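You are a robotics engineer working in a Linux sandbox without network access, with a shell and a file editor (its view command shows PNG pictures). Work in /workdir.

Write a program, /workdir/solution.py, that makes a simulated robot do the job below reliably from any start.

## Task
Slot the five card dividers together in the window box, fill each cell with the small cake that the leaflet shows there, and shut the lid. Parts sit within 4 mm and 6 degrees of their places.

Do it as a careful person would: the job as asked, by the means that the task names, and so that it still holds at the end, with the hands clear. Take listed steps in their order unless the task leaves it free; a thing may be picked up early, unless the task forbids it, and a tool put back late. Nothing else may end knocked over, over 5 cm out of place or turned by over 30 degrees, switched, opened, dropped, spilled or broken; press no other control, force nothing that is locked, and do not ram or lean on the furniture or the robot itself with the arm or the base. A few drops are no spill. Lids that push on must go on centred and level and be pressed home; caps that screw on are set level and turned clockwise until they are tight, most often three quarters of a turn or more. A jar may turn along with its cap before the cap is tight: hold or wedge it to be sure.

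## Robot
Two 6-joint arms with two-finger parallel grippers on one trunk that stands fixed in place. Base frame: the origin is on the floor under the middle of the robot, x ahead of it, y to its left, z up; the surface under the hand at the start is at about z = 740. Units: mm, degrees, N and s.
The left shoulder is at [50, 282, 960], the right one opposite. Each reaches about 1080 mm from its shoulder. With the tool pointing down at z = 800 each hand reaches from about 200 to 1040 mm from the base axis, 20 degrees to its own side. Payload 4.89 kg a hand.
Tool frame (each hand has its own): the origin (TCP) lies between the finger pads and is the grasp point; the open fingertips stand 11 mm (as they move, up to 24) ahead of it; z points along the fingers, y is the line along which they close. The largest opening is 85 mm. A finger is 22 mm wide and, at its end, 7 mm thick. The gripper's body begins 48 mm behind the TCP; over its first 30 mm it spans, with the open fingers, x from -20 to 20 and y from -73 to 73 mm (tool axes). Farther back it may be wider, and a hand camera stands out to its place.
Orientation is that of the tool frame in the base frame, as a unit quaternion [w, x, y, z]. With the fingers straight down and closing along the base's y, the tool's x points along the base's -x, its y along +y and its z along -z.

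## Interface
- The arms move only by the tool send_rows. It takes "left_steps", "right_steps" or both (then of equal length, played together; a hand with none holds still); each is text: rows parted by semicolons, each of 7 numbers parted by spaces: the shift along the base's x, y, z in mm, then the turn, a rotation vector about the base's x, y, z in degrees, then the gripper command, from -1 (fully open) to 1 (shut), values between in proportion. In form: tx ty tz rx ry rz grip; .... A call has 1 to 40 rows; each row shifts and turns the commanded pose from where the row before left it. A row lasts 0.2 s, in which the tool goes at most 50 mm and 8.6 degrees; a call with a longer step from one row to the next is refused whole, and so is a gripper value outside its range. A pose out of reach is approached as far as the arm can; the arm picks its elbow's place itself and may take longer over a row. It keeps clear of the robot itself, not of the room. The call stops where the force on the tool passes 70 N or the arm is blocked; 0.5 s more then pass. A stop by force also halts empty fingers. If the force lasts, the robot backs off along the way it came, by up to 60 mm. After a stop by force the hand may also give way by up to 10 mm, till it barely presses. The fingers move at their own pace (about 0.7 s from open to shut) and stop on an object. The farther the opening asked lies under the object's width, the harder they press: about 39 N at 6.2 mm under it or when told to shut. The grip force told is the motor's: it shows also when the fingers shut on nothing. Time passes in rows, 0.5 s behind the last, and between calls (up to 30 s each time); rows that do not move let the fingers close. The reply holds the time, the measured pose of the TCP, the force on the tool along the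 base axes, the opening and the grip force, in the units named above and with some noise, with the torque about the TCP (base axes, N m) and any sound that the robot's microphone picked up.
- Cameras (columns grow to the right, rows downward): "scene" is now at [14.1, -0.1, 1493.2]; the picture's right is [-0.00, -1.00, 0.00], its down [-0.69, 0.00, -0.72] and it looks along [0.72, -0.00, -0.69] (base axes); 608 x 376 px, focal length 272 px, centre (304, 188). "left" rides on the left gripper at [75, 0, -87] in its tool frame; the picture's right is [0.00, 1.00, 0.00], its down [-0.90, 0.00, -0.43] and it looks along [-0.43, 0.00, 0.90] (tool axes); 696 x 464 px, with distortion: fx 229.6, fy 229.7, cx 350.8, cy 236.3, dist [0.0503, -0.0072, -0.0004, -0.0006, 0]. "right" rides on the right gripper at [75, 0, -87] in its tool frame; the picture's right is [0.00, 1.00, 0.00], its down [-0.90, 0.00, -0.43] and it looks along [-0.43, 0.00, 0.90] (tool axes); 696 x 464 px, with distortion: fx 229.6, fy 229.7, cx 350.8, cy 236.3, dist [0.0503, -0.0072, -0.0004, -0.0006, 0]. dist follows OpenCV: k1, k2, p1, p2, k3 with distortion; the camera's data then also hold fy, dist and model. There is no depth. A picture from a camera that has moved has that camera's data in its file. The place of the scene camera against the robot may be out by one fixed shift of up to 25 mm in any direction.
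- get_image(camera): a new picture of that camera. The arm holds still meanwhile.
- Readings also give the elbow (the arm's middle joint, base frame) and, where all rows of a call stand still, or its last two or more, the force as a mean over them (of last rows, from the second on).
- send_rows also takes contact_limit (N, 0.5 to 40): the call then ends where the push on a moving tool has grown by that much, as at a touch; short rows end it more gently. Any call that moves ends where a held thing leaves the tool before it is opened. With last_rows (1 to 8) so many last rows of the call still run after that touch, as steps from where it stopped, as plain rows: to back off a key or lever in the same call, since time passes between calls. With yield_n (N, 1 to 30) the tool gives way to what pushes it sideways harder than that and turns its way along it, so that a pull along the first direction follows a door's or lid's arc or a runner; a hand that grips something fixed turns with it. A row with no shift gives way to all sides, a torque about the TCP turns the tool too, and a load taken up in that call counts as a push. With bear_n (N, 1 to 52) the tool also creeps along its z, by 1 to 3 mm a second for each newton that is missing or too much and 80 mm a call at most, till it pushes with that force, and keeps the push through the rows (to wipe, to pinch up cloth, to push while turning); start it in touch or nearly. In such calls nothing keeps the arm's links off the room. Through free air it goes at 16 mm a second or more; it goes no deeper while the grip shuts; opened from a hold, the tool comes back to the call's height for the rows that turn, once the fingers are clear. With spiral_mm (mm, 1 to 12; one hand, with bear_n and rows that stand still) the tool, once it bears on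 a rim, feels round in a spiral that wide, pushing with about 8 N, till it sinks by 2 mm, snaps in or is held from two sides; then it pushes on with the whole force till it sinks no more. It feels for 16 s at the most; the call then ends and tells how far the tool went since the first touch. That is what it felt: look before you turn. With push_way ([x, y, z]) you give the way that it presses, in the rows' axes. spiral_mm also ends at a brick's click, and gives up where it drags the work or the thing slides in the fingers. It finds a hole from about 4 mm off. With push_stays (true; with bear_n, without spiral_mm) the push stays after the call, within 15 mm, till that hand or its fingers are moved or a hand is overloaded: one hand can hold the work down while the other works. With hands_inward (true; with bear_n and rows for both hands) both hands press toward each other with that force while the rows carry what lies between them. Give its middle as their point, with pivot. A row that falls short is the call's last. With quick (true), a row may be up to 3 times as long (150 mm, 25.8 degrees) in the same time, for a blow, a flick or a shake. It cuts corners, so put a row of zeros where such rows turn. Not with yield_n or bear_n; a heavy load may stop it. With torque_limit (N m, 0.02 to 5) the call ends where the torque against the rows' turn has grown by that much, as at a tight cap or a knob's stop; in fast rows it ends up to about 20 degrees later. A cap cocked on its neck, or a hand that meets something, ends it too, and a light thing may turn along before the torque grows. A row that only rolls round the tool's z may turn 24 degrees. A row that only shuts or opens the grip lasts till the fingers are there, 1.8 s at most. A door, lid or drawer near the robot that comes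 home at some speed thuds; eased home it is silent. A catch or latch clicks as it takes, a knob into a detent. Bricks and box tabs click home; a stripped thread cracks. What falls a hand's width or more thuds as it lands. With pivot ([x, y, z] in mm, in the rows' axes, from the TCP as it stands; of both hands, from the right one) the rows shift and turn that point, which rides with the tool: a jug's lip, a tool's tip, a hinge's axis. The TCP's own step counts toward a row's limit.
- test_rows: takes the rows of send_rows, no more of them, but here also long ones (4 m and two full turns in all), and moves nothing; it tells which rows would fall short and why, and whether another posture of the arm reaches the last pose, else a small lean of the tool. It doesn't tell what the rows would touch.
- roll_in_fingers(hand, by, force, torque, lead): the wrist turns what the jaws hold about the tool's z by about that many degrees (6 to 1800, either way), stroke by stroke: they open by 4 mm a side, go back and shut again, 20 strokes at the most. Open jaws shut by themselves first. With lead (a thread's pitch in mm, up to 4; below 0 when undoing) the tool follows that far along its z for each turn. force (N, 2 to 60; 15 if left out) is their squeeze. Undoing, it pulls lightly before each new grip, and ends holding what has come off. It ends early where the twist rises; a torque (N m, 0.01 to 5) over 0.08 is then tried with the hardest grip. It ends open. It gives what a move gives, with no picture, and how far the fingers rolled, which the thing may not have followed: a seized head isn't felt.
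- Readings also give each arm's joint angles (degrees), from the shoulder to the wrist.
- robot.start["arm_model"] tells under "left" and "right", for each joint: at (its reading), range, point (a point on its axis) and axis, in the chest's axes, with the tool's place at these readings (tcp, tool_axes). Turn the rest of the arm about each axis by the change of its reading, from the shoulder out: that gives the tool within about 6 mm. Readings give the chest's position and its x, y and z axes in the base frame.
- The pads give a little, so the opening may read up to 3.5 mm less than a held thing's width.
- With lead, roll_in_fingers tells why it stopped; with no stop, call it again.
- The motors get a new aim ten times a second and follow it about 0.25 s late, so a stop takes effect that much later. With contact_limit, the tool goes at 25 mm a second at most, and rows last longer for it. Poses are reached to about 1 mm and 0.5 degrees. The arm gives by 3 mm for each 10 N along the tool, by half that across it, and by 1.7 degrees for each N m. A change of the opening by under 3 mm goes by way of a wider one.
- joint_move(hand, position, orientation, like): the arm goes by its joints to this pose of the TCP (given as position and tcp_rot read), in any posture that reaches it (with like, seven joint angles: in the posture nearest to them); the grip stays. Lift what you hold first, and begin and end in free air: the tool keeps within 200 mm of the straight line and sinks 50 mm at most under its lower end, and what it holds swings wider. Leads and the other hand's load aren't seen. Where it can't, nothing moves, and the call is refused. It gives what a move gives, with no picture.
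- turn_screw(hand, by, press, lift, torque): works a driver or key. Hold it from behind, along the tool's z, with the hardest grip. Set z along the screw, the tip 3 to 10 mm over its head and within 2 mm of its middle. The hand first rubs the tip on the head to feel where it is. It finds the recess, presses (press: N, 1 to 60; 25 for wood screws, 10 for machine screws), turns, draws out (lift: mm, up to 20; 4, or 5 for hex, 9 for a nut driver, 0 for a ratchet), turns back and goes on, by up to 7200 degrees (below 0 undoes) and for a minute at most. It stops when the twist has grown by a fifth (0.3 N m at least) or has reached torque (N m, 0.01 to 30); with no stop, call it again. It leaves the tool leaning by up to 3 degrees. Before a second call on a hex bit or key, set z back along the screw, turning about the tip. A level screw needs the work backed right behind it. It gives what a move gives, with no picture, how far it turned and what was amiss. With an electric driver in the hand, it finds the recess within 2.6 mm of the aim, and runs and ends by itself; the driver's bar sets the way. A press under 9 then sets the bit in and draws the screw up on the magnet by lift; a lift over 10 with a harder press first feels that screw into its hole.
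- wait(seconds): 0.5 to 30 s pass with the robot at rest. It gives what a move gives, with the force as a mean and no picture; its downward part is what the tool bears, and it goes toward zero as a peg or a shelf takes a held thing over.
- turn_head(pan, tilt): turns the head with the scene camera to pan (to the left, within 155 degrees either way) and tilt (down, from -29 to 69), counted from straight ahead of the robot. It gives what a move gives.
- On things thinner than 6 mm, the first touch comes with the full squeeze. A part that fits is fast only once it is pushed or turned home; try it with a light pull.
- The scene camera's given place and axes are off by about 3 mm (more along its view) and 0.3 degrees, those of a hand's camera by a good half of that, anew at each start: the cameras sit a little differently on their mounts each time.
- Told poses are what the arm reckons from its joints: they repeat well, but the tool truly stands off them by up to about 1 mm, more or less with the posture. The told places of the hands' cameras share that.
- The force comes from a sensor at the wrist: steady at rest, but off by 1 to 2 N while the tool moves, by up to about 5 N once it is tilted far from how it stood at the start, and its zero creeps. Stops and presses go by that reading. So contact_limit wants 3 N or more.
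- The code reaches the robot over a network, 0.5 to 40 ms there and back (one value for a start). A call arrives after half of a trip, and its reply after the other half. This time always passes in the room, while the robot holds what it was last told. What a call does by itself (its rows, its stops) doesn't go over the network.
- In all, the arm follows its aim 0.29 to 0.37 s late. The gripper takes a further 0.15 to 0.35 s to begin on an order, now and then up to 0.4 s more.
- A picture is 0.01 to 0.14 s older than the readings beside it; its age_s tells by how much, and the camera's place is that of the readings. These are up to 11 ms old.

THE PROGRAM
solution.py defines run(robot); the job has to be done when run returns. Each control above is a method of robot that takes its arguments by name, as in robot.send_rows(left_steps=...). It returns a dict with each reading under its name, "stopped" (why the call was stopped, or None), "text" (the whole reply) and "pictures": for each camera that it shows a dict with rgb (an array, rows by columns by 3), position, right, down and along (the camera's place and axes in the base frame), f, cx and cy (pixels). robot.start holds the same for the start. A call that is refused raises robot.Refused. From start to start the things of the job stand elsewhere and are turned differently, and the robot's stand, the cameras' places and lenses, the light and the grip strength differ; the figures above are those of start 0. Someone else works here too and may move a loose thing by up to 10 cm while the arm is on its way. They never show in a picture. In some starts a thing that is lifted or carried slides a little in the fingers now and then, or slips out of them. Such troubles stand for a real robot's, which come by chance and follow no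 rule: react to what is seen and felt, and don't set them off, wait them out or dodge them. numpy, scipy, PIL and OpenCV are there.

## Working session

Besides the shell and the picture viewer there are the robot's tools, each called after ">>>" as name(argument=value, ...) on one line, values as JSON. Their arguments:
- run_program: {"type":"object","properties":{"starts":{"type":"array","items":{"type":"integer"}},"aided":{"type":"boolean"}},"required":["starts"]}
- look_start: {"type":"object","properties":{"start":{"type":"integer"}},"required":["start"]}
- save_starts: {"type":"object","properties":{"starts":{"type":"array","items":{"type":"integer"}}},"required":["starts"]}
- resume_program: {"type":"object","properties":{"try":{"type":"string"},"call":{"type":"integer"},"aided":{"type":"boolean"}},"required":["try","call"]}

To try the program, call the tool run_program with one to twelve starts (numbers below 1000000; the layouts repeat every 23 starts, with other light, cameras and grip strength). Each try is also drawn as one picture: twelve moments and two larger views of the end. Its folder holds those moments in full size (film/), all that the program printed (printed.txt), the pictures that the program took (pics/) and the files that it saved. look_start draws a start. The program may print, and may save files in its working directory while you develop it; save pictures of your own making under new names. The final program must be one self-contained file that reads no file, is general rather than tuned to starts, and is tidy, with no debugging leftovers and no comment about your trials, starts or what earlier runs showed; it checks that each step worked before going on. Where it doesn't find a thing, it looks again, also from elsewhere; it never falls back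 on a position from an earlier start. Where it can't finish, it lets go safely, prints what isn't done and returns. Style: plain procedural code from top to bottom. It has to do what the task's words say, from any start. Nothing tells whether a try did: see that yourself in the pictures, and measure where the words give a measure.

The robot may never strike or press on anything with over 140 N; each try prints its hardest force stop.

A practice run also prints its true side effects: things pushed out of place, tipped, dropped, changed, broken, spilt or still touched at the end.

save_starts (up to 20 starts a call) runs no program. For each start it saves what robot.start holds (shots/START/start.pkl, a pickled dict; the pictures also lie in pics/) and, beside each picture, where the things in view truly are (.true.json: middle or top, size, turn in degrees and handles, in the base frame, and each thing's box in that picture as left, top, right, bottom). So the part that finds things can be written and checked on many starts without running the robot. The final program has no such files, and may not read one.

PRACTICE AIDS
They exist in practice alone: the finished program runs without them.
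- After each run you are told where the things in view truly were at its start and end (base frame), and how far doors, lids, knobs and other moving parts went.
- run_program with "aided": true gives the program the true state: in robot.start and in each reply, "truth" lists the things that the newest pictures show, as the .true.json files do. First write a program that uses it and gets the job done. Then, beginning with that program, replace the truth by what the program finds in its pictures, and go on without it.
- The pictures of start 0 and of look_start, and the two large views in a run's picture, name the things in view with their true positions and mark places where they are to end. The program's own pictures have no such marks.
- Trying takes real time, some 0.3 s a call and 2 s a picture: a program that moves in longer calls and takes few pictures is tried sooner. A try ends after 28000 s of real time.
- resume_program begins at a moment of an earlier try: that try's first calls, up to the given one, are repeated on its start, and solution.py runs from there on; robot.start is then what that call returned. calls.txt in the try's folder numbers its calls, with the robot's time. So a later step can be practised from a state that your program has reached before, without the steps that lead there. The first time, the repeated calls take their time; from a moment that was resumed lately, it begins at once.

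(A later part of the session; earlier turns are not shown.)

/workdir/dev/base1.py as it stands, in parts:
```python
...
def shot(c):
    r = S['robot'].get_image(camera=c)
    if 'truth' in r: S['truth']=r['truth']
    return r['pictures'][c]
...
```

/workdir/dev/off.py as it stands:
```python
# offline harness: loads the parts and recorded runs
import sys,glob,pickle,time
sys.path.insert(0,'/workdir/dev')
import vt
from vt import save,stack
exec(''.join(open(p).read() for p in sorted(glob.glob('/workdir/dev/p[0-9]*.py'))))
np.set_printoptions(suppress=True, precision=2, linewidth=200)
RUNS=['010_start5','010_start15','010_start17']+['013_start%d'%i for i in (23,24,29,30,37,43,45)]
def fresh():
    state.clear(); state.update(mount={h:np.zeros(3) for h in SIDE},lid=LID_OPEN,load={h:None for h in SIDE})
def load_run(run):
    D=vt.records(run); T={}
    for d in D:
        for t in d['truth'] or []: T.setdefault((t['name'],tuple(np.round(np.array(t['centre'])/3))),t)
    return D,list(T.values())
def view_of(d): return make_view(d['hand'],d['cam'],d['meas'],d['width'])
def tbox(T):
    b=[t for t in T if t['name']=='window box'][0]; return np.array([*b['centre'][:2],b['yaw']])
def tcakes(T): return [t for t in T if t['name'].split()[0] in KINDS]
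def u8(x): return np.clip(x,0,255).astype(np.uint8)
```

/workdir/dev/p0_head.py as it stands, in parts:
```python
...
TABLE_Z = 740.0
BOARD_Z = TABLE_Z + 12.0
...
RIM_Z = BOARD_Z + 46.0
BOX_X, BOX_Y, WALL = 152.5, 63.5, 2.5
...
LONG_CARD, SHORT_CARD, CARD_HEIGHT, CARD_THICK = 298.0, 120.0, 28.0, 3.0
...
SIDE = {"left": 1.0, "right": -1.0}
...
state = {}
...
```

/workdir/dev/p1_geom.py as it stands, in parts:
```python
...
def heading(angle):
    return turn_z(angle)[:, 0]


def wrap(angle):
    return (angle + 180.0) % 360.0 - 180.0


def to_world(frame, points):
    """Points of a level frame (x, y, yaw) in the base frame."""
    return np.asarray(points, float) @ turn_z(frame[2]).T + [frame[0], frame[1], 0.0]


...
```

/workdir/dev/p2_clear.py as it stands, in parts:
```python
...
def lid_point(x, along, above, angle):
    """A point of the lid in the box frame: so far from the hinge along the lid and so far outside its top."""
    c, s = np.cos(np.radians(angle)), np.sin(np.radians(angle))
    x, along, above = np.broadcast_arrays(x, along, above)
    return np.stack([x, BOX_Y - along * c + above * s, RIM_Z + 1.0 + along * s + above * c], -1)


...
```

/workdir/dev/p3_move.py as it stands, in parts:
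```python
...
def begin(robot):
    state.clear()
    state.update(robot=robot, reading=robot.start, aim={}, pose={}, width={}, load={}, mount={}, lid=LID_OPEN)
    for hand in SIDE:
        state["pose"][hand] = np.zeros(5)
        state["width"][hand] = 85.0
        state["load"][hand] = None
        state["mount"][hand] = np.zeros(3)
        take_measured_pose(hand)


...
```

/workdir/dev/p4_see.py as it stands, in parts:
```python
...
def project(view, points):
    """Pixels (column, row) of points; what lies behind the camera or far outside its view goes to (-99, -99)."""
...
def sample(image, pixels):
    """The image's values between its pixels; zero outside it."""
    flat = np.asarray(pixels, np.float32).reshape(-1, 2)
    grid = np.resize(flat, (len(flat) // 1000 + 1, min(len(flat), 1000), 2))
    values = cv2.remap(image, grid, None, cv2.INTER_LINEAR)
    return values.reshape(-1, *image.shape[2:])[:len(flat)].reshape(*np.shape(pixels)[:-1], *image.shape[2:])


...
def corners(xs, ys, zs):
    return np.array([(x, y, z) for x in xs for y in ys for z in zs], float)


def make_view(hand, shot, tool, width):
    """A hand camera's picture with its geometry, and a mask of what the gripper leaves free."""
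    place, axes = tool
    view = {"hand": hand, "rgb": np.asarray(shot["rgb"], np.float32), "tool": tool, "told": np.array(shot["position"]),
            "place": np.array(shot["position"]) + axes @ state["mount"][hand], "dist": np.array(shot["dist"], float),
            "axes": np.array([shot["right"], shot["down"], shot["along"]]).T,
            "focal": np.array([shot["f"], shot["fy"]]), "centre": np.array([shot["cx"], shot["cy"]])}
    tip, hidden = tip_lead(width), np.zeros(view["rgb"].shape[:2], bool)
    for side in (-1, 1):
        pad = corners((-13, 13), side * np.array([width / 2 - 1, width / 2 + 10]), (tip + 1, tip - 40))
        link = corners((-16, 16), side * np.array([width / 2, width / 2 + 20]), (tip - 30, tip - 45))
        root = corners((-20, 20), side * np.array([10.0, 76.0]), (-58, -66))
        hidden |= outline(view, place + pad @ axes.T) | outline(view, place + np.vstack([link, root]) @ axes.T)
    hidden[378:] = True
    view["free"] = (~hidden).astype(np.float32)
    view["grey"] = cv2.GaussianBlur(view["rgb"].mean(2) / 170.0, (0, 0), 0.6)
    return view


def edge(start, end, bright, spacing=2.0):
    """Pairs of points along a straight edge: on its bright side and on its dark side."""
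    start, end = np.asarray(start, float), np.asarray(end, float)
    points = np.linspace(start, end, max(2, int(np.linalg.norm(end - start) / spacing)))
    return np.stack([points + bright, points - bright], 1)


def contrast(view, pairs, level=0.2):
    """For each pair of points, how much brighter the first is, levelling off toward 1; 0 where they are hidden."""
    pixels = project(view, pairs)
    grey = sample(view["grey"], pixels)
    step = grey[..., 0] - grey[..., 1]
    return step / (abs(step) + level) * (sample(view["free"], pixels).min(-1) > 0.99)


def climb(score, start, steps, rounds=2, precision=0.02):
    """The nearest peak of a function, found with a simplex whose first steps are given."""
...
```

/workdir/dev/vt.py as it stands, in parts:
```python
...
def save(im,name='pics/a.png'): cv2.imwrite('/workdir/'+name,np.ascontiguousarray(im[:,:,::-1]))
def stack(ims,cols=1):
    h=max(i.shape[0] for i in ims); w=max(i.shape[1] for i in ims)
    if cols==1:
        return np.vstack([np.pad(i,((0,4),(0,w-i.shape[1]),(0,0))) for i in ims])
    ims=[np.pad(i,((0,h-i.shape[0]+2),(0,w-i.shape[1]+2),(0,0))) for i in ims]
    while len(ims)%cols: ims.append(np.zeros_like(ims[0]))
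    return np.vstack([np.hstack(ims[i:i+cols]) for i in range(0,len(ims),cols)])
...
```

View /workdir/pics/a.png

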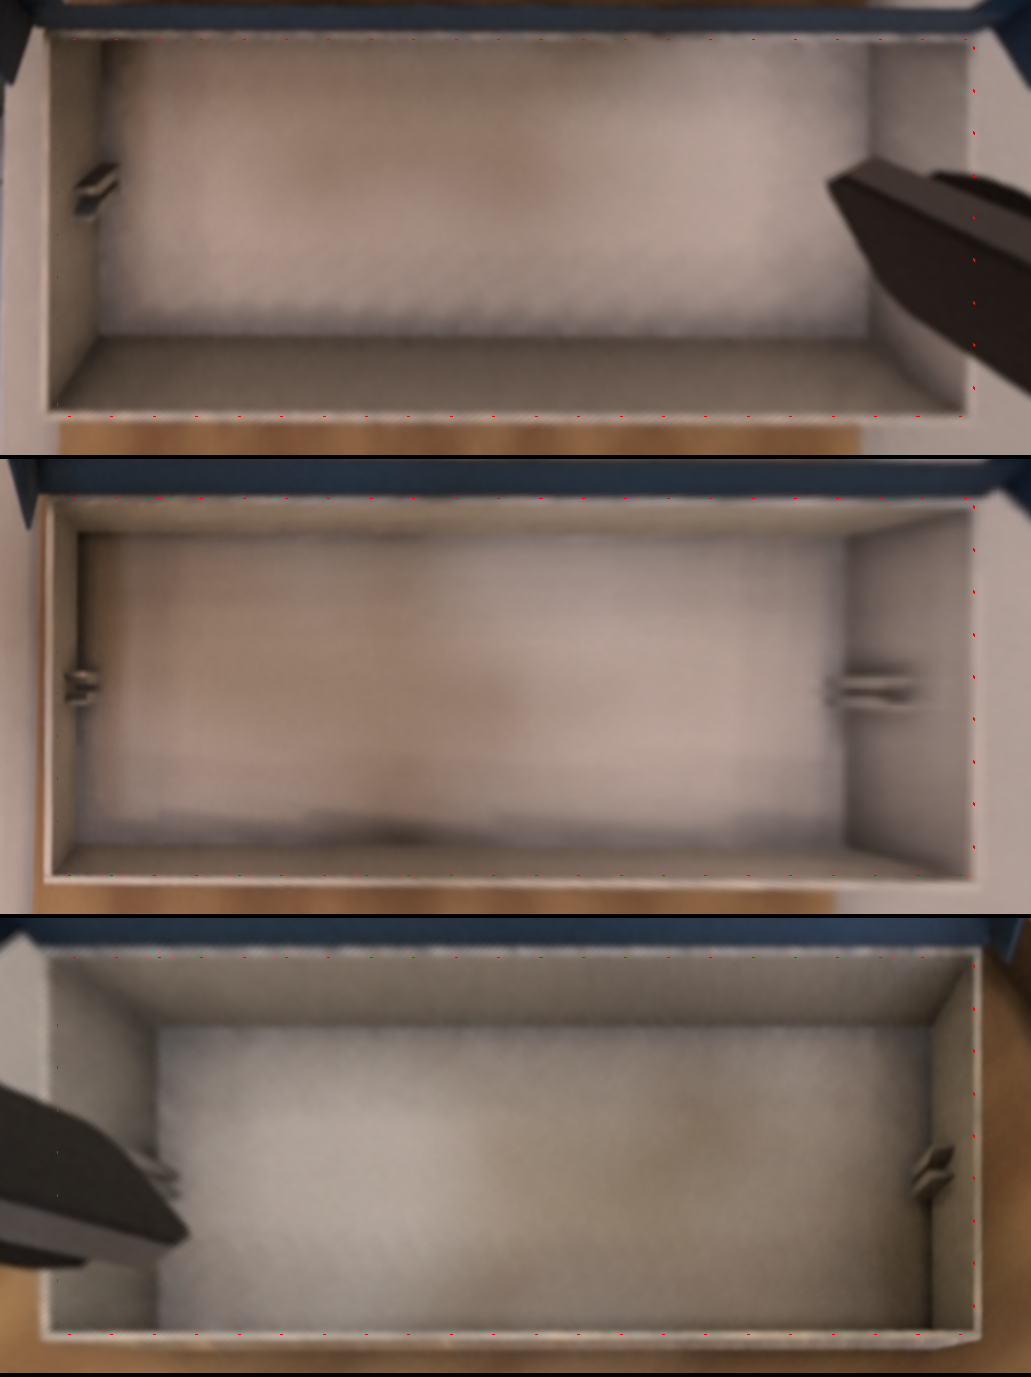

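```bash
cd /workdir && cat > /tmp/t.py <<'E'
exec(open('/workdir/dev/off.py').read())
def rim(hx,hy,z,t=2.5):
    out=[]
    for s in (-1,1):
        for o in (-1,1):
            out+=[edge((-hx+6,s*(hy+o*t/2),z),(hx-6,s*(hy+o*t/2),z),(0,-s*o*1.2,0),6),edge((s*(hx+o*t/2),-hy+6,z),(s*(hx+o*t/2),hy-6,z),(-s*o*1.2,0,0),3)]
    return np.vstack(out)
def pads(tip,length,g,t,xh,h=42.5):
    out=[]
    for s in (-1,1):
        out+=[edge((xh,s*(h+g),tip-2),(xh,s*(h+g),tip-length+2),(0,s*0.45,0),1.5),
              edge((xh,s*(h+g+1),tip-length),(xh,s*(h+t-1),tip-length),(0,0,0.6),0.4),
              edge((xh,s*(h+t),tip-22),(xh,s*(h+t),tip-length+2),(0,-s*0.45,0),1.5),
              edge((xh,s*(h+1),tip),(xh,s*(h+t-1),tip),(0,0,0.8),0.4),
              edge((xh-2,s*h,tip),(-xh+3,s*h,tip),(0,-s*0.5,0),1.5),
              edge((-xh,s*h,tip-4),(-xh,s*h,tip-length+4),(0,-s*0.6,0),1.5)]
    return np.vstack(out)
ALL=[]
for run in RUNS:
    fresh(); D,T=load_run(run); b=tbox(T); M={}
    for h in SIDE:
        vs=[view_of(d) for d in D if d['hand']==h and d['tag']=='survey']
        v=dict(vs[0]); v['grey']=np.max([x['grey'] for x in vs],0); v['free']=np.ones_like(v['free'])
        p,A=v['tool']; P=p+pads(11,35.2,2.8,8.0,10)@A.T
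        def sc(q): v['place']=v['told']+A@q; return contrast(v,P).mean()
        G=corners(np.arange(-5,5.1,1),np.arange(-4,4.1,1),np.arange(-6,6.1,2))
        M[h]=climb(sc,G[np.argmax([sc(q) for q in G])],[.7]*3,3)
    V=[view_of(d) for d in D if d['tag'] in('survey','box') or d['tag'].startswith('cake')]
    V=[v for v in V if sample(v['free'],project(v,[[b[0],b[1],798]]))[0]>0.5 and np.hypot(*(v['place'][:2]-b[:2]))<280]
    def score(x,M=M,V=V):
        P=to_world(x[:3],rim(*x[3:6])); s=0
        for v in V:
            v['place']=v['told']+v['tool'][1]@(M[v['hand']]+x[6:9]); s+=contrast(v,P).mean()
        return s/len(V)
    best=max([climb(lambda y:score(np.r_[y[:3],y[3:6],0,0,0]),[*b,151.25+e,62.25+e,798+dz],[1,1,.3,1,1,1],2) for e,dz in((0,0),(1.2,0),(0,2))],key=lambda y:score(np.r_[y,0,0,0]))
    x=climb(score,np.r_[best,0,0,0],[.5,.5,.2,.5,.5,.5,.5,.5,.5],4)
    print(run,len(V),M['left'],M['right'],'|',best-[*b,0,0,0],round(score(np.r_[best,0,0,0]),3),'|',x-[*b,0,0,0,0,0,0],round(score(x),3)); ALL.append(x-[*b,0,0,0,0,0,0])
print(np.median(ALL,0),np.std(ALL,0))
E
time python3 /tmp/t.py
```

```text
010_start5 6 [-0.08 -0.51 -1.32] [1.06 1.92 0.04] | [  0.52  -1.7    0.34 151.77  62.05 796.88] 0.251 | [  1.08  -0.63   0.36 151.71  61.85 799.33  -1.65   1.39  -1.47] 0.322
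010_start15 6 [1.48 0.77 0.39] [1.54 1.42 2.57] | [ -0.51  -0.71  -0.14 151.16  61.49 800.36] 0.312 | [  1.8    0.44  -0.12 150.62  61.44 800.14  -2.54   0.9    0.64] 0.353
010_start17 7 [ 0.98  0.7  -0.75] [0.38 1.02 0.16] | [ -0.27  -0.99  -0.53 151.55  62.08 797.34] 0.343 | [  0.27  -1.86  -0.58 151.    61.94 800.27  -1.35  -0.95  -1.95] 0.383
013_start23 7 [-0.96 -0.53  3.29] [-0.38  3.15 -2.29] | [ -0.68  -1.56   0.55 150.8   61.7  797.21] 0.386 | [  0.44  -1.17   0.54 150.35  61.53 798.09  -1.49   0.44  -0.3 ] 0.415
013_start24 7 [-2.23  1.01  3.92] [ 1.6  -0.78 -0.7 ] | [  0.26  -0.59  -0.34 151.09  61.71 798.27] 0.292 | [  1.32   0.09  -0.34 150.59  61.36 799.78  -1.52   1.05  -0.17] 0.33
013_start29 8 [-1.84 -1.49  0.72] [ 2.17 -0.5   1.04] | [  1.63   1.05   0.24 153.4   63.03 793.3 ] 0.25 | [  1.79   1.64   0.39 151.06  61.91 798.67  -2.59   0.43  -1.45] 0.301
013_start30 7 [ 0.52 -0.47  0.38] [ 1.03  0.18 -2.02] | [  0.22  -1.71  -0.21 151.54  62.05 797.22] 0.367 | [  0.15  -1.49  -0.23 151.51  62.03 797.35  -0.01   0.34  -0.16] 0.369
013_start37 4 [ 1.32 -0.09  0.13] [-1.28  0.18  2.61] | [ -1.59  -0.88  -0.21 149.86  61.54 799.12] 0.301 | [ -2.65  -0.18  -0.21 150.79  61.76 799.5    1.29   1.15  -1.52] 0.341
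013_start43 7 [ 0.58 -0.66  0.15] [-0.42 -1.29  5.39] | [  0.14  -0.07   0.12 151.19  62.25 795.16] 0.29 | [ -0.3    1.93   0.1  151.46  62.1  795.97   0.28   2.17  -0.28] 0.36
013_start45 5 [ 2.34 -1.91 -1.92] [ 2.41  0.21 -0.33] | [ -0.91   0.49   0.03 150.94  62.   797.29] 0.412 | [ -1.23  -0.37   0.05 151.89  62.44 796.98   0.88  -1.14  -1.1 ] 0.464
[  0.35  -0.28  -0.04 151.03  61.88 799.    -1.42   0.67  -0.7 ] [1.32 1.18 0.34 0.5  0.31 1.39 1.31 0.96 0.79]
real	0m20.996s
user	0m20.955s
sys	0m0.191s
```

```bash
cd /workdir && python3 - <<'E'
s=open('/tmp/t.py').read()
a=s.index('ALL=[]')
open('/tmp/t2.py','w').write(s[:a]+'''
DS=[load_run(r) for r in RUNS]
def view2(d,c):
    v=view_of(d); v['centre']=v['centre']+c; return v
for c in ((0,0),(-.5,-.5),(.5,.5),(-1,-1),(-.5,0),(0,-.5)):
  S=[];Ms=[];B=[]
  for D,T in DS:
    fresh(); b=tbox(T); M={}
    for h in SIDE:
        vs=[view2(d,c) for d in D if d['hand']==h and d['tag']=='survey']
        v=dict(vs[0]); v['grey']=np.max([x['grey'] for x in vs],0); v['free']=np.ones_like(v['free'])
        p,A=v['tool']; P=p+pads(11,35.2,2.8,8.0,10)@A.T
        def sc(q): v['place']=v['told']+A@q; return contrast(v,P).mean()
        G=corners(np.arange(-4,4.1,1),np.arange(-4,4.1,1),np.arange(-6,6.1,3))
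        M[h]=climb(sc,G[np.argmax([sc(q) for q in G])],[.7]*3,3); Ms.append(M[h])
    V=[view2(d,c) for d in D if d['tag'] in('survey','box') or d['tag'].startswith('cake')]
    V=[v for v in V if sample(v['free'],project(v,[[b[0],b[1],798]]))[0]>0.5 and np.hypot(*(v['place'][:2]-b[:2]))<200]
    R=rim(151.25,62.25,798)
    for v in V:
        v['place']=v['told']+v['tool'][1]@M[v['hand']]
    F=[climb(lambda x: contrast(v,to_world(x[:3],R)+[0,0,x[3]]).mean(),[*b,0],[1,1,.3,1],3) for v in V]
    F=np.array(F); m=np.median(F,0)
    for v,f in zip(V,F):
        e=np.array([*(f[:2]-m[:2]),f[3]]); B.append([*(f[:2]-b[:2]),f[3],*(e@v['tool'][1])[:2],np.hypot(*e[:2]),abs(f[2]-m[2])])
  B=np.array(B); print(c,'mount mean',np.mean(Ms,0),'err med',np.median(B,0),'mad',np.median(abs(B-np.median(B,0)),0)*1.48,len(B))
''')
E
time python3 /tmp/t2.py
```

```text
(0, 0) mount mean [0.51 0.12 0.57] err med [ 0.13 -0.71 -1.25  0.29 -0.12  0.68  0.03] mad [0.74 1.42 0.85 0.58 0.65 0.7  0.03] 44
(-0.5, -0.5) mount mean [ 0.71 -0.11  0.66] err med [ 0.32 -0.42 -0.85  0.27 -0.05  0.64  0.04] mad [0.69 1.16 0.77 0.64 0.49 0.69 0.06] 44
(0.5, 0.5) mount mean [0.31 0.34 0.49] err med [-0.16 -1.1  -1.52  0.31 -0.04  1.03  0.03] mad [0.76 1.53 0.86 0.57 0.99 1.05 0.05] 44
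(-1, -1) mount mean [ 0.91 -0.33  0.75] err med [ 0.51 -0.19 -0.53  0.09  0.    0.57  0.04] mad [0.68 1.1  0.71 0.57 0.58 0.61 0.05] 44
(-0.5, 0) mount mean [ 0.52 -0.11  0.57] err med [ 0.11 -0.36 -1.13  0.31 -0.02  0.67  0.04] mad [0.77 1.31 0.88 0.53 0.6  0.76 0.05] 44
(0, -0.5) mount mean [0.71 0.12 0.66] err med [ 0.3  -0.74 -0.86  0.18 -0.08  0.64  0.03] mad [0.74 1.27 0.73 0.59 0.59 0.78 0.04] 44
real	0m28.689s
user	0m28.176s
sys	0m0.636s
```

```bash
cd /workdir && python3 - <<'E'
s=open('dev/p4_see.py').read()
s=s.replace('"centre": np.array([shot["cx"], shot["cy"]])}','"centre": np.array([shot["cx"], shot["cy"]]) - 0.5}')
s+='''

def calibrate_camera(hand, views):
    """Finds where the camera truly sits, from the edges of the open finger pads, and what white looks like to it."""
    near, far, tip, root, pairs = 9.5, -10.5, 10.3, -24.9, []
    for side in (-1, 1):
        face, rubber, back = side * 42.5, side * 45.3, side * 50.5
        pairs += [edge((near, rubber, tip - 2), (near, rubber, root + 2), (0, side * 0.45, 0), 1.5),
                  edge((near, rubber + side, root), (near, back - side, root), (0, 0, 0.6), 0.4),
                  edge((near, back, tip - 22), (near, back, root + 2), (0, -side * 0.45, 0), 1.5),
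                  edge((near, face + side, tip), (near, back - side, tip), (0, 0, 0.8), 0.4),
                  edge((near - 2, face, tip), (far + 3, face, tip), (0, -side * 0.5, 0), 1.5),
                  edge((far, face, tip - 4), (far, face, root + 4), (0, -side * 0.6, 0), 1.5)]
    view = dict(views[0], grey=np.max([view["grey"] for view in views], 0), free=np.ones_like(views[0]["free"]))
    place, axes = view["tool"]
    pads = place + np.vstack(pairs) @ axes.T

    def score(shift):
        return contrast(dict(view, place=view["told"] + axes @ shift), pads).mean()

    shifts = corners(np.arange(-5, 6), np.arange(-5, 6), np.arange(-6, 7, 2))
    state["mount"][hand] = climb(score, max(shifts, key=score), [0.7] * 3, 3)
    table, seen = corners(np.arange(640, 1100, 10), np.arange(-500, 500, 10), [TABLE_Z]), []
    for view in views:
        view["place"] = view["told"] + view["tool"][1] @ state["mount"][hand]
        pixels = project(view, table)
        seen.append(sample(view["rgb"], pixels)[sample(view["free"], pixels) > 0.99])
    seen = np.vstack(seen)
    seen = seen[seen.sum(1) > np.percentile(seen.sum(1), 30)]
    blueness = seen[:, 2] / (seen[:, 0] + 1.0)
    state["white"][hand] = np.median(seen[abs(blueness / np.percentile(blueness, 75) - 1.0) < 0.2], 0)


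def ramp(values, zero, one):
    return np.clip((values - zero) / (one - zero), 0.0, 1.0)


def colour(view, name):
    """For each pixel, how well it has the colour of a kind of cake, of the lid, the board, the cards or white."""
    if "tones" not in view:
        logs = np.log((cv2.GaussianBlur(view["rgb"], (0, 0), 0.6) + 6.0) / (state["white"][view["hand"]] + 6.0))
        view["tones"] = np.float32([logs[..., 0] - logs[..., 1], logs[..., 2] - logs[..., 1], logs.mean(2)])
    if name not in view:
        red, blue, light = view["tones"]
        rules = {
            "steamed": ((red, 0.15, 0.3), (red - blue, 0.06, 0.16), (blue - 0.4 * light, 0.02, 0.14),
                        (blue, -0.08, 0.02), (light + 2.2 * red, -0.25, 0.0)),
            "sesame": ((-blue - 1.6 * red, 0.02, 0.1), (blue, -0.24, -0.38), (red, 0.07, 0.14)),
            "coconut": ((red, -0.04, -0.18), (blue, -0.12, -0.3)),
            "chocolate": ((light, -0.6, -0.85), (red, 0.1, 0.17), (blue + 0.9 * red, 0.03, 0.12),
                          (blue, 0.16, 0.08), (light + 2.2 * red, 0.0, -0.2)),
            "yam": ((blue, 0.12, 0.3), (blue - red, -0.08, 0.04), (red, 0.04, 0.12)),
            "lid": ((red, -0.02, -0.1), (blue, 0.03, 0.12), (light, -0.25, -0.45)),
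            "board": ((blue, -0.15, -0.23), (red, 0.08, 0.15), (-blue - 1.6 * red, 0.12, 0.04)),
            "card": ((blue + 0.9 * red, 0.1, 0.03), (red, 0.1, 0.17), (light, -0.7, -0.95)),
            "white": ((abs(red), 0.14, 0.08), (abs(blue + 0.04), 0.18, 0.1), (light, -0.95, -0.7))}
        view[name] = np.min([ramp(*rule) for rule in rules[name]], 0) * view["free"]
    return view[name]


def share(views, name, points):
    """How much of a colour the views show at these points, as a mean over those that see them."""
    total, count = 0.0, 0.3
    for view in views:
        pixels = project(view, points)
        total, count = total + sample(colour(view, name), pixels), count + sample(view["free"], pixels)
    return total / count
'''
open('dev/p4_see.py','w').write(s)
s=open('dev/off.py').read()
s=s.replace("state.update(mount=","state.update(white={},mount=")
s+='''
def prepared(run):
    fresh(); D,T=load_run(run); S=[]
    for h in SIDE:
        vs=[view_of(d) for d in D if d['hand']==h and d['tag']=='survey']; calibrate_camera(h,vs); S+=vs
    return D,T,S
PAL={'steamed':(255,0,160),'sesame':(255,190,0),'coconut':(0,220,0),'chocolate':(255,0,0),'yam':(150,0,255),'lid':(0,90,255),'board':(70,60,30),'card':(0,170,170),'white':(90,90,90)}
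def classes(v): return u8(sum(colour(v,k)[...,None]*np.array(c) for k,c in PAL.items()))
'''
open('dev/off.py','w').write(s)
s=open('dev/p3_move.py').read()
s=s.replace("mount={}, lid","mount={}, white={}, lid")
open('dev/p3_move.py','w').write(s)
E
cat > /tmp/t.py <<'E'
exec(open('/workdir/dev/off.py').read())
ims=[]
for run,i in (('013_start29',2),('013_start43',0),('010_start17',6)):
    D,T,S=prepared(run); print(state['mount'],state['white'])
    ims+=[u8(S[i]['rgb'])[:390],classes(S[i])[:390]]
save(stack(ims,2))
E
time python3 /tmp/t.py
```

```text
{'left': array([-2.14, -1.71,  0.08]), 'right': array([ 1.88, -0.7 ,  0.4 ])} {'left': array([179.12, 163.26, 155.  ], dtype=float32), 'right': array([188.6 , 177.18, 169.73], dtype=float32)}
{'left': array([ 0.3 , -0.87, -0.47]), 'right': array([-0.71, -1.52,  4.82])} {'left': array([198.05, 182.95, 171.89], dtype=float32), 'right': array([192.72, 177.93, 165.49], dtype=float32)}
{'left': array([ 0.67,  0.48, -1.37]), 'right': array([ 0.07,  0.79, -0.4 ])} {'left': array([174.62, 173.59, 171.24], dtype=float32), 'right': array([193.86, 177.5 , 168.12], dtype=float32)}
real	0m2.472s
user	0m2.491s
sys	0m0.115s
```

View /workdir/pics/a.png

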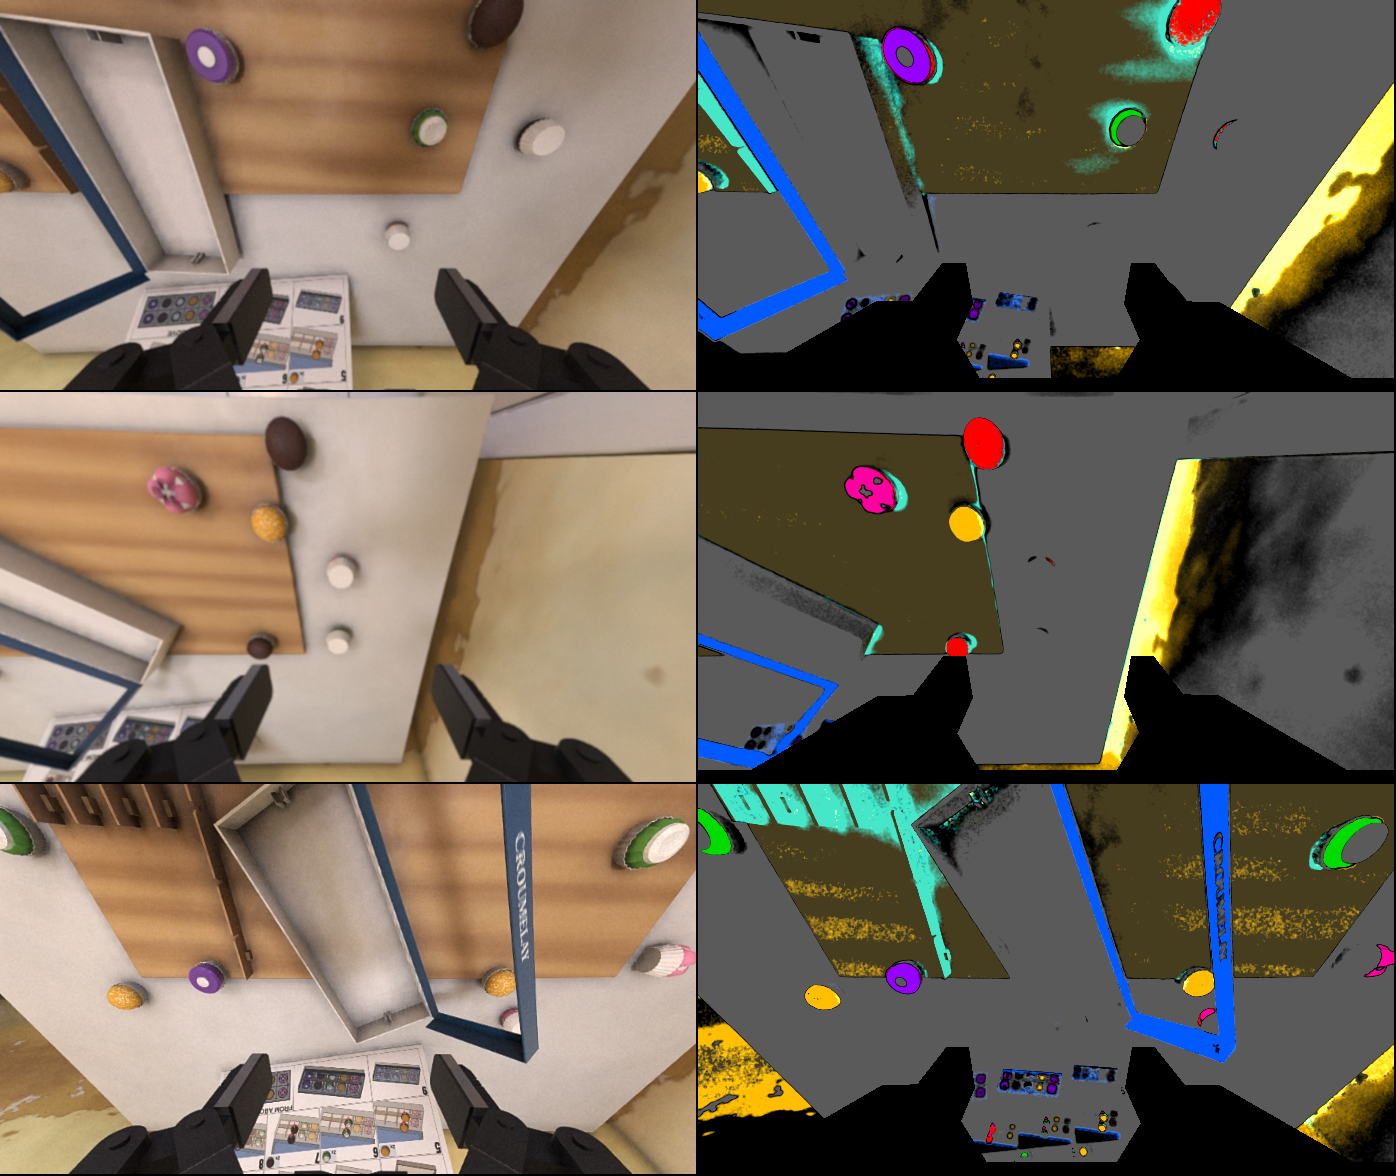

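```bash
cd /workdir && sed -i 's/(-blue - 1.6 \* red, 0.02, 0.1)/(-blue - 1.6 * red, 0.06, 0.15)/; s/(-blue - 1.6 \* red, 0.12, 0.04)/(-blue - 1.6 * red, 0.15, 0.06)/' dev/p4_see.py && cat > /tmp/t.py <<'E'
exec(open('/workdir/dev/off.py').read())
ims=[]
for run in ('013_start29','013_start24'):
    D,T,S=prepared(run); L=[t for t in T if t['name']=='long divider'][0]['centre']
    X,Y=np.meshgrid(np.arange(-165,165,.5),np.arange(25,-175,-.5)); P=np.stack([X+L[0],Y+L[1],X*0+780],-1)
    w=[sample(v['free'],project(v,P))[...,None] for v in S]
    ims.append(u8(1.4*sum(sample(v['rgb'],project(v,P))*a for v,a in zip(S,w))/sum(w)))
    R=[view_of(d) for d in D if d['tag']=='rack']; print(len(R))
    for v in R[:1]+R[-2:]:
        print(v['place']-L); ims.append(u8(1.4*sample(v['rgb'],project(v,P))))
save(stack(ims[:6],2))
E
time python3 /tmp/t.py
```

```text
2
[-151.68  -76.    172.6 ]
[-151.68  -76.    172.6 ]
[ -74.2  -172.68  192.79]
4
[-75.58   1.19 174.13]
[-150.39  -76.01  174.02]
[ -72.69 -171.59  194.62]
real	0m2.100s
user	0m2.111s
sys	0m0.226s
```

View /workdir/pics/a.png

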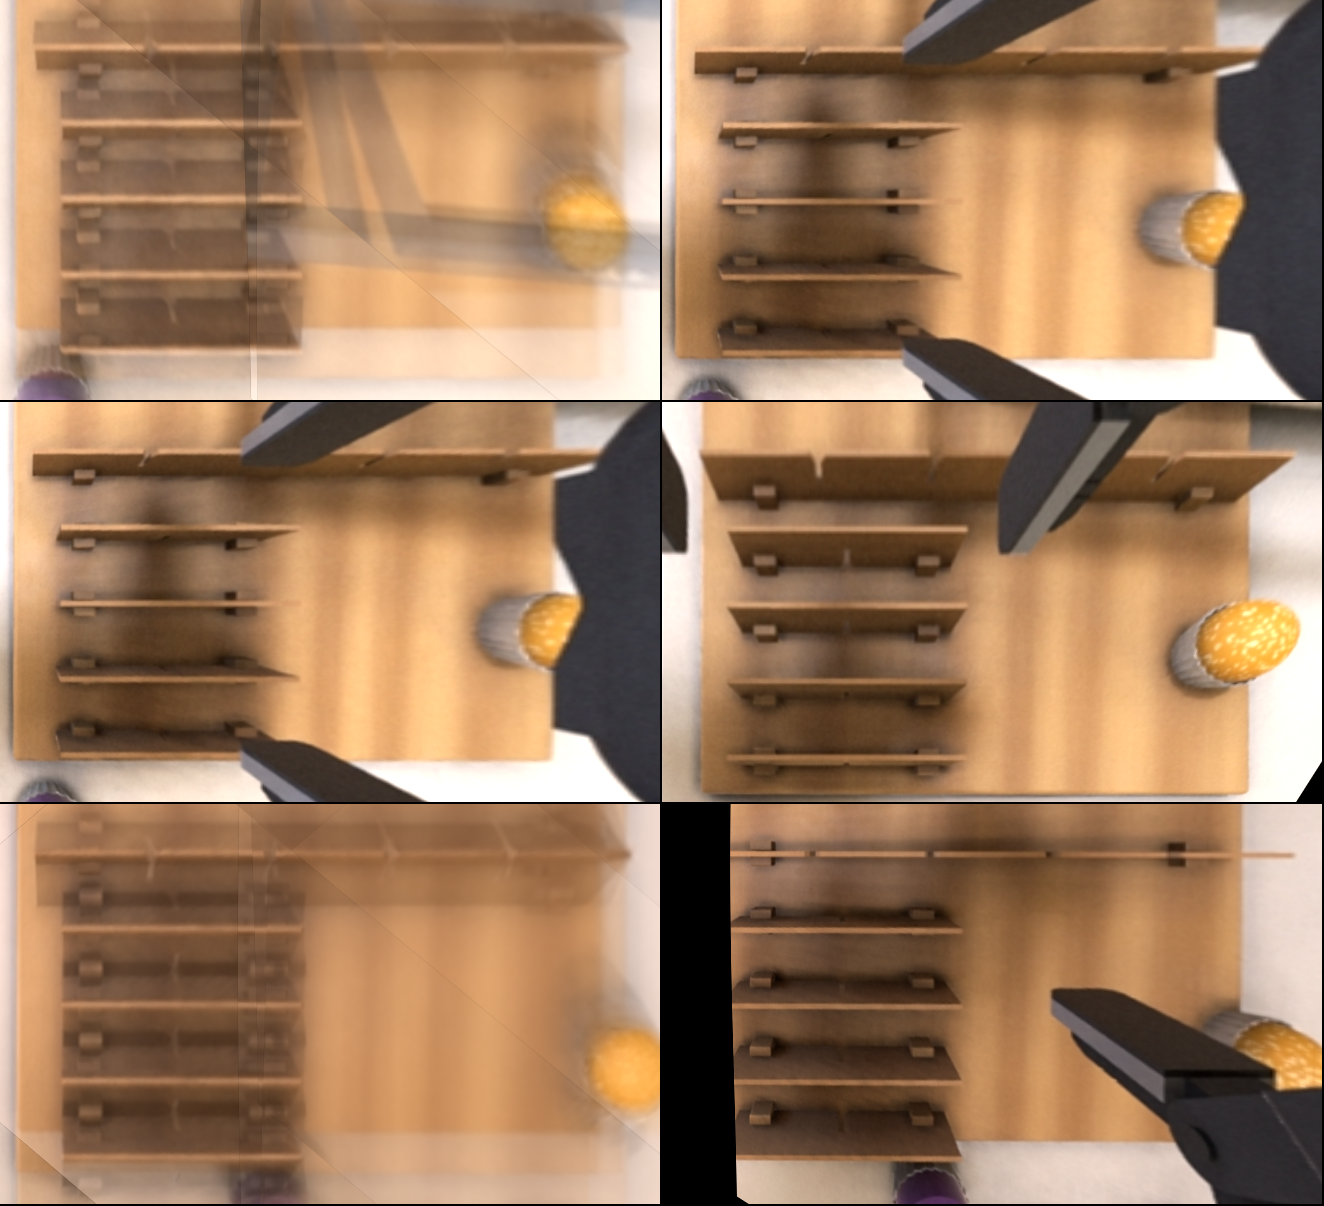

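```bash
cd /workdir && cat > dev/p5_find.py <<'E'


# ---------------------------------------------------------------- finding the board, the box and the cards

def raster(height, pitch):
    """Points of a level grid over the table."""
    x, y = np.meshgrid(np.arange(560.0, 1150.0, pitch), np.arange(-640.0, 640.0, pitch), indexing="ij")
    return np.stack([x, y, np.full_like(x, height)], -1)


def mean_grey(views, points):
    """The brightness at these points as a mean over the views that see them, the nearer ones counting more."""
    total, count = 0.0, 1e-6
    for view in views:
        pixels = project(view, points)
        weight = sample(view["free"], pixels) * (300.0 / np.linalg.norm(points - view["place"], axis=-1)) ** 3
        total, count = total + weight * sample(view["grey"], pixels), count + weight
    return np.float32(total / count)


def best_place(probes, yaws, pitch):
    """The level frame in which the probes (a map over the raster, points of the frame) add up to the most."""
    margin, best = int(260 / pitch), (-1e9, None)
    padded = [np.pad(np.float32(values), margin) for values, _ in probes]
    rows, columns = probes[0][0].shape
    for yaw in yaws:
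        total = np.zeros((rows, columns), np.float32)
        for values, (_, points) in zip(padded, probes):
            for row, column, _ in np.round(to_world((0, 0, yaw), points) / pitch).astype(int) + margin:
                total += values[row:row + rows, column:column + columns] / len(points)
        if total.max() > best[0]:
            best = (total.max(), np.array([*raster(0, pitch).reshape(-1, 3)[total.argmax(), :2], yaw]))
    return best[1]


def find_board(views):
    """The wooden board's frame and half sizes, or None."""
    points = raster(BOARD_Z, 3.0)
    labels, count = ndimage.label(ndimage.binary_opening(share(views, "board", points) > 0.55, iterations=2))
    outer = set(np.concatenate([labels[0], labels[-1], labels[:, 0], labels[:, -1]]))
    parts = [label for label in range(1, count + 1) if label not in outer and (labels == label).sum() > 150]
    if not parts:
        return None
    middle, size, yaw = cv2.minAreaRect(np.float32(points[np.isin(labels, parts)][:, :2]))
    quarters = round(yaw / 90.0)
    return np.array([*middle, yaw - 90.0 * quarters]), np.array(size[::-1] if quarters % 2 else size) / 2 + 1.0


def rim_pairs():
    """Both edges of the bright top of each wall of the box."""
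    pairs = []
    for side in (-1, 1):
        for depth, inward in ((0.0, -1.2), (WALL, 1.2)):
            x, y = side * (BOX_X - depth), side * (BOX_Y - depth)
            pairs += [edge((8 - BOX_X, y, RIM_Z), (BOX_X - 8, y, RIM_Z), (0, side * inward, 0), 6.0),
                      edge((x, 8 - BOX_Y, RIM_Z), (x, BOX_Y - 8, RIM_Z), (side * inward, 0, 0), 3.0)]
    return np.vstack(pairs)


def fit_frame(views, pairs, guess, spread, turn):
    """The level frame near the guess in which the edges show best, and how well they show (0 to 1)."""
    def scores(frames):
        points = np.array([to_world(frame, pairs) for frame in frames])
        return np.mean([contrast(view, points).mean(1) for view in views], 0)

    frame = np.array(guess, float)
    steps = np.arange(-spread, spread + 0.1, 1.0)
    turns = np.arange(-turn, turn + 0.01, 0.5)
    for _ in range(2):
        across = [frame + [*(step * heading(frame[2] + 90)[:2]), change] for step in steps for change in turns]
        frame = across[np.argmax(scores(across))]
        along = [frame + step * heading(frame[2]) for step in steps]
        frame = along[np.argmax(scores(along))]
        steps, turns = np.arange(-2.0, 2.1, 1.0), np.array([-0.4, 0.0, 0.4])
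    frame = climb(lambda frame: scores([frame])[0], frame, (0.7, 0.7, 0.25), 2, 0.05)
    seen = np.mean([sample(view["free"], project(view, to_world(frame, pairs[:, 0]))).mean() for view in views])
    return frame, scores([frame])[0] / max(seen, 0.3)


def facing(views, point, distance):
    """The views that show this point from no farther than that over the table."""
    return [view for view in views if np.hypot(*(view["place"][:2] - point[:2])) < distance
            and sample(view["free"], project(view, [point]))[0] > 0.5]


def find_box(views):
    """The box's frame, from its dark lid frame and then from its rim, or None."""
    lengthwise, probes = np.linspace(-145, 145, 15), []
    for bar in (lid_point(lengthwise, 6.0, 0.0, state["lid"]), lid_point(lengthwise, 126.0, -5.0, state["lid"])):
        probes.append((share(views, "lid", raster(bar[0, 2], 3.0)), bar))
    for along in (40.0, 70.0, 100.0):
        ends = lid_point([-BOX_X, BOX_X], along, -4.0, state["lid"])
        probes.append((0.3 * share(views, "lid", raster(ends[0, 2], 3.0)), ends))
    probes.append((share(views, "white", raster(RIM_Z, 3.0)), corners(np.linspace(-140, 140, 5), (-50, 0, 50), [0])))
    guess = best_place(probes, np.arange(-180.0, 180.0, 2.5), 3.0)
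    near = facing(views, np.array([*guess[:2], RIM_Z]), 330.0)
    box, quality = fit_frame(near, rim_pairs(), guess, 12.0, 4.0) if near else (None, 0.0)
    return box if quality > 0.1 else None


def card_pairs(length, top, ends=True):
    """Both edges of an upright card's bright top, and the ends of its dark face."""
    pairs = []
    for side in (-1, 1):
        y = side * CARD_THICK / 2
        pairs.append(edge((3 - length / 2, y, top), (length / 2 - 3, y, top), (0, -side * 1.2, 0), length / 30))
        if ends:
            x = side * length / 2
            pairs.append(edge((x, 0, top - 2), (x, 0, top - 20), (side * 1.3, 0, 0), 1.0))
    return np.vstack(pairs)


def find_cards(views):
    """The five dividers in their rack, the long one first, or None."""
    top = BOARD_Z + CARD_HEIGHT
    places = [(0.0, 0.0, LONG_CARD)] + [(-75.0, -38.0 * count, SHORT_CARD) for count in range(1, 5)]
    grey = mean_grey(views, raster(top, 1.5))
    ridges = np.clip((grey - cv2.GaussianBlur(grey, (0, 0), 2.0)) * 15.0, -0.6, 0.6)
    lines = np.vstack([corners(np.arange(5 - length / 2, length / 2, 10) + x, [y], [0]) for x, y, length in places])
    faces = share(views, "card", raster(top - 8, 1.5))
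    yaws = [state["board"][2] + quarter + change for quarter in (0, 90, 180, -90) for change in (-0.7, 0.0, 0.7)]
    rack, cards = best_place([(ridges + 0.5 * faces, lines)], yaws, 1.5), []
    near = facing(views, to_world(rack, (-75.0, -76.0, top)), 400.0)
    if not near:
        return None
    rack, quality = fit_frame(near, np.vstack([card_pairs(length, top) + [x, y, 0] for x, y, length in places]),
                              rack, 14.0, 1.0)
    for x, y, length in places:
        frame = np.array([*to_world(rack, (x, y, 0))[:2], rack[2]])
        cards.append({"frame": frame, "length": length, "where": "rack"})
    return cards if quality > 0.05 else None
E
cat > /tmp/t.py <<'E'
exec(open('/workdir/dev/off.py').read())
for run in RUNS:
    D,T,S=prepared(run); b=tbox(T); L=np.array([t for t in T if t['name']=='long divider'][0]['centre'])
    t0=time.time(); state['board'],state['board_half']=find_board(S); t1=time.time(); box=find_box(S); t2=time.time(); cards=find_cards(S); t3=time.time()
    e=box-b; e[2]=wrap(e[2])
    print(run,state['board']-[L[0],L[1],0],state['board_half'],'box',e,round(fit_frame(facing(S,np.array([*box[:2],RIM_Z]),330),rim_pairs(),box,1,.5)[1],2),'rack',cards and cards[0]['frame']-[L[0],L[1],0],'%.1f %.1f %.1f'%(t1-t0,t2-t1,t3-t2))
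E
time python3 /tmp/t.py
```

```text
010_start5 [ -1.  187.5   0. ] [160.  359.5] box [ 0.   -1.63  0.26] 0.28 rack [ 0.29 -1.01 -0.11] 0.1 0.8 0.8
010_start15 [  1.5 189.    0. ] [158.5 358. ] box [ 0.64 -1.05 -0.  ] 0.23 rack [ 0.87  0.57 -0.06] 0.1 0.7 0.6
010_start17 [ -1.5 188.5   0. ] [158.5 359.5] box [ 0.45 -0.53 -0.42] 0.31 rack [ 0.04 -0.07 -0.03] 0.1 0.7 0.6
013_start23 [ -2.5 189.5   0. ] [158.5 359.5] box [ 0.11 -1.02  0.48] 0.39 rack [-0.62 -0.25 -0.08] 0.1 0.7 0.5
013_start24 [  1.5 188.    0. ] [158.5 358. ] box [ 1.4   0.37 -0.44] 0.28 rack [ 1.33  0.68 -0.  ] 0.1 0.7 0.5
013_start29 [ -0.  188.5   0. ] [157.  359.5] box [0.54 1.54 0.49] 0.32 rack [ 0.53  1.62 -0.1 ] 0.1 0.7 0.5
013_start30 [ -0.5 188.5   0. ] [158.5 359.5] box [ 0.66 -1.27 -0.23] 0.33 rack [ 0.34 -0.59 -0.06] 0.1 0.7 0.7
013_start37 [ -1.5 190.5   0. ] [158.5 359.5] box [-0.47 -1.09 -0.35] 0.29 rack [ 0.05 -0.29 -0.08] 0.1 0.6 0.6
013_start43 [ -1.5 187.    0. ] [158.5 361. ] box [0.69 0.32 0.03] 0.32 rack [ 1.1  -0.43 -0.12] 0.1 0.7 0.5
013_start45 [ -1.5 190.   -0. ] [158.5 361. ] box [0.03 1.06 0.11] 0.41 rack [ 0.23  0.63 -0.04] 0.1 0.6 0.6
real	0m20.509s
user	0m20.488s
sys	0m0.408s
```

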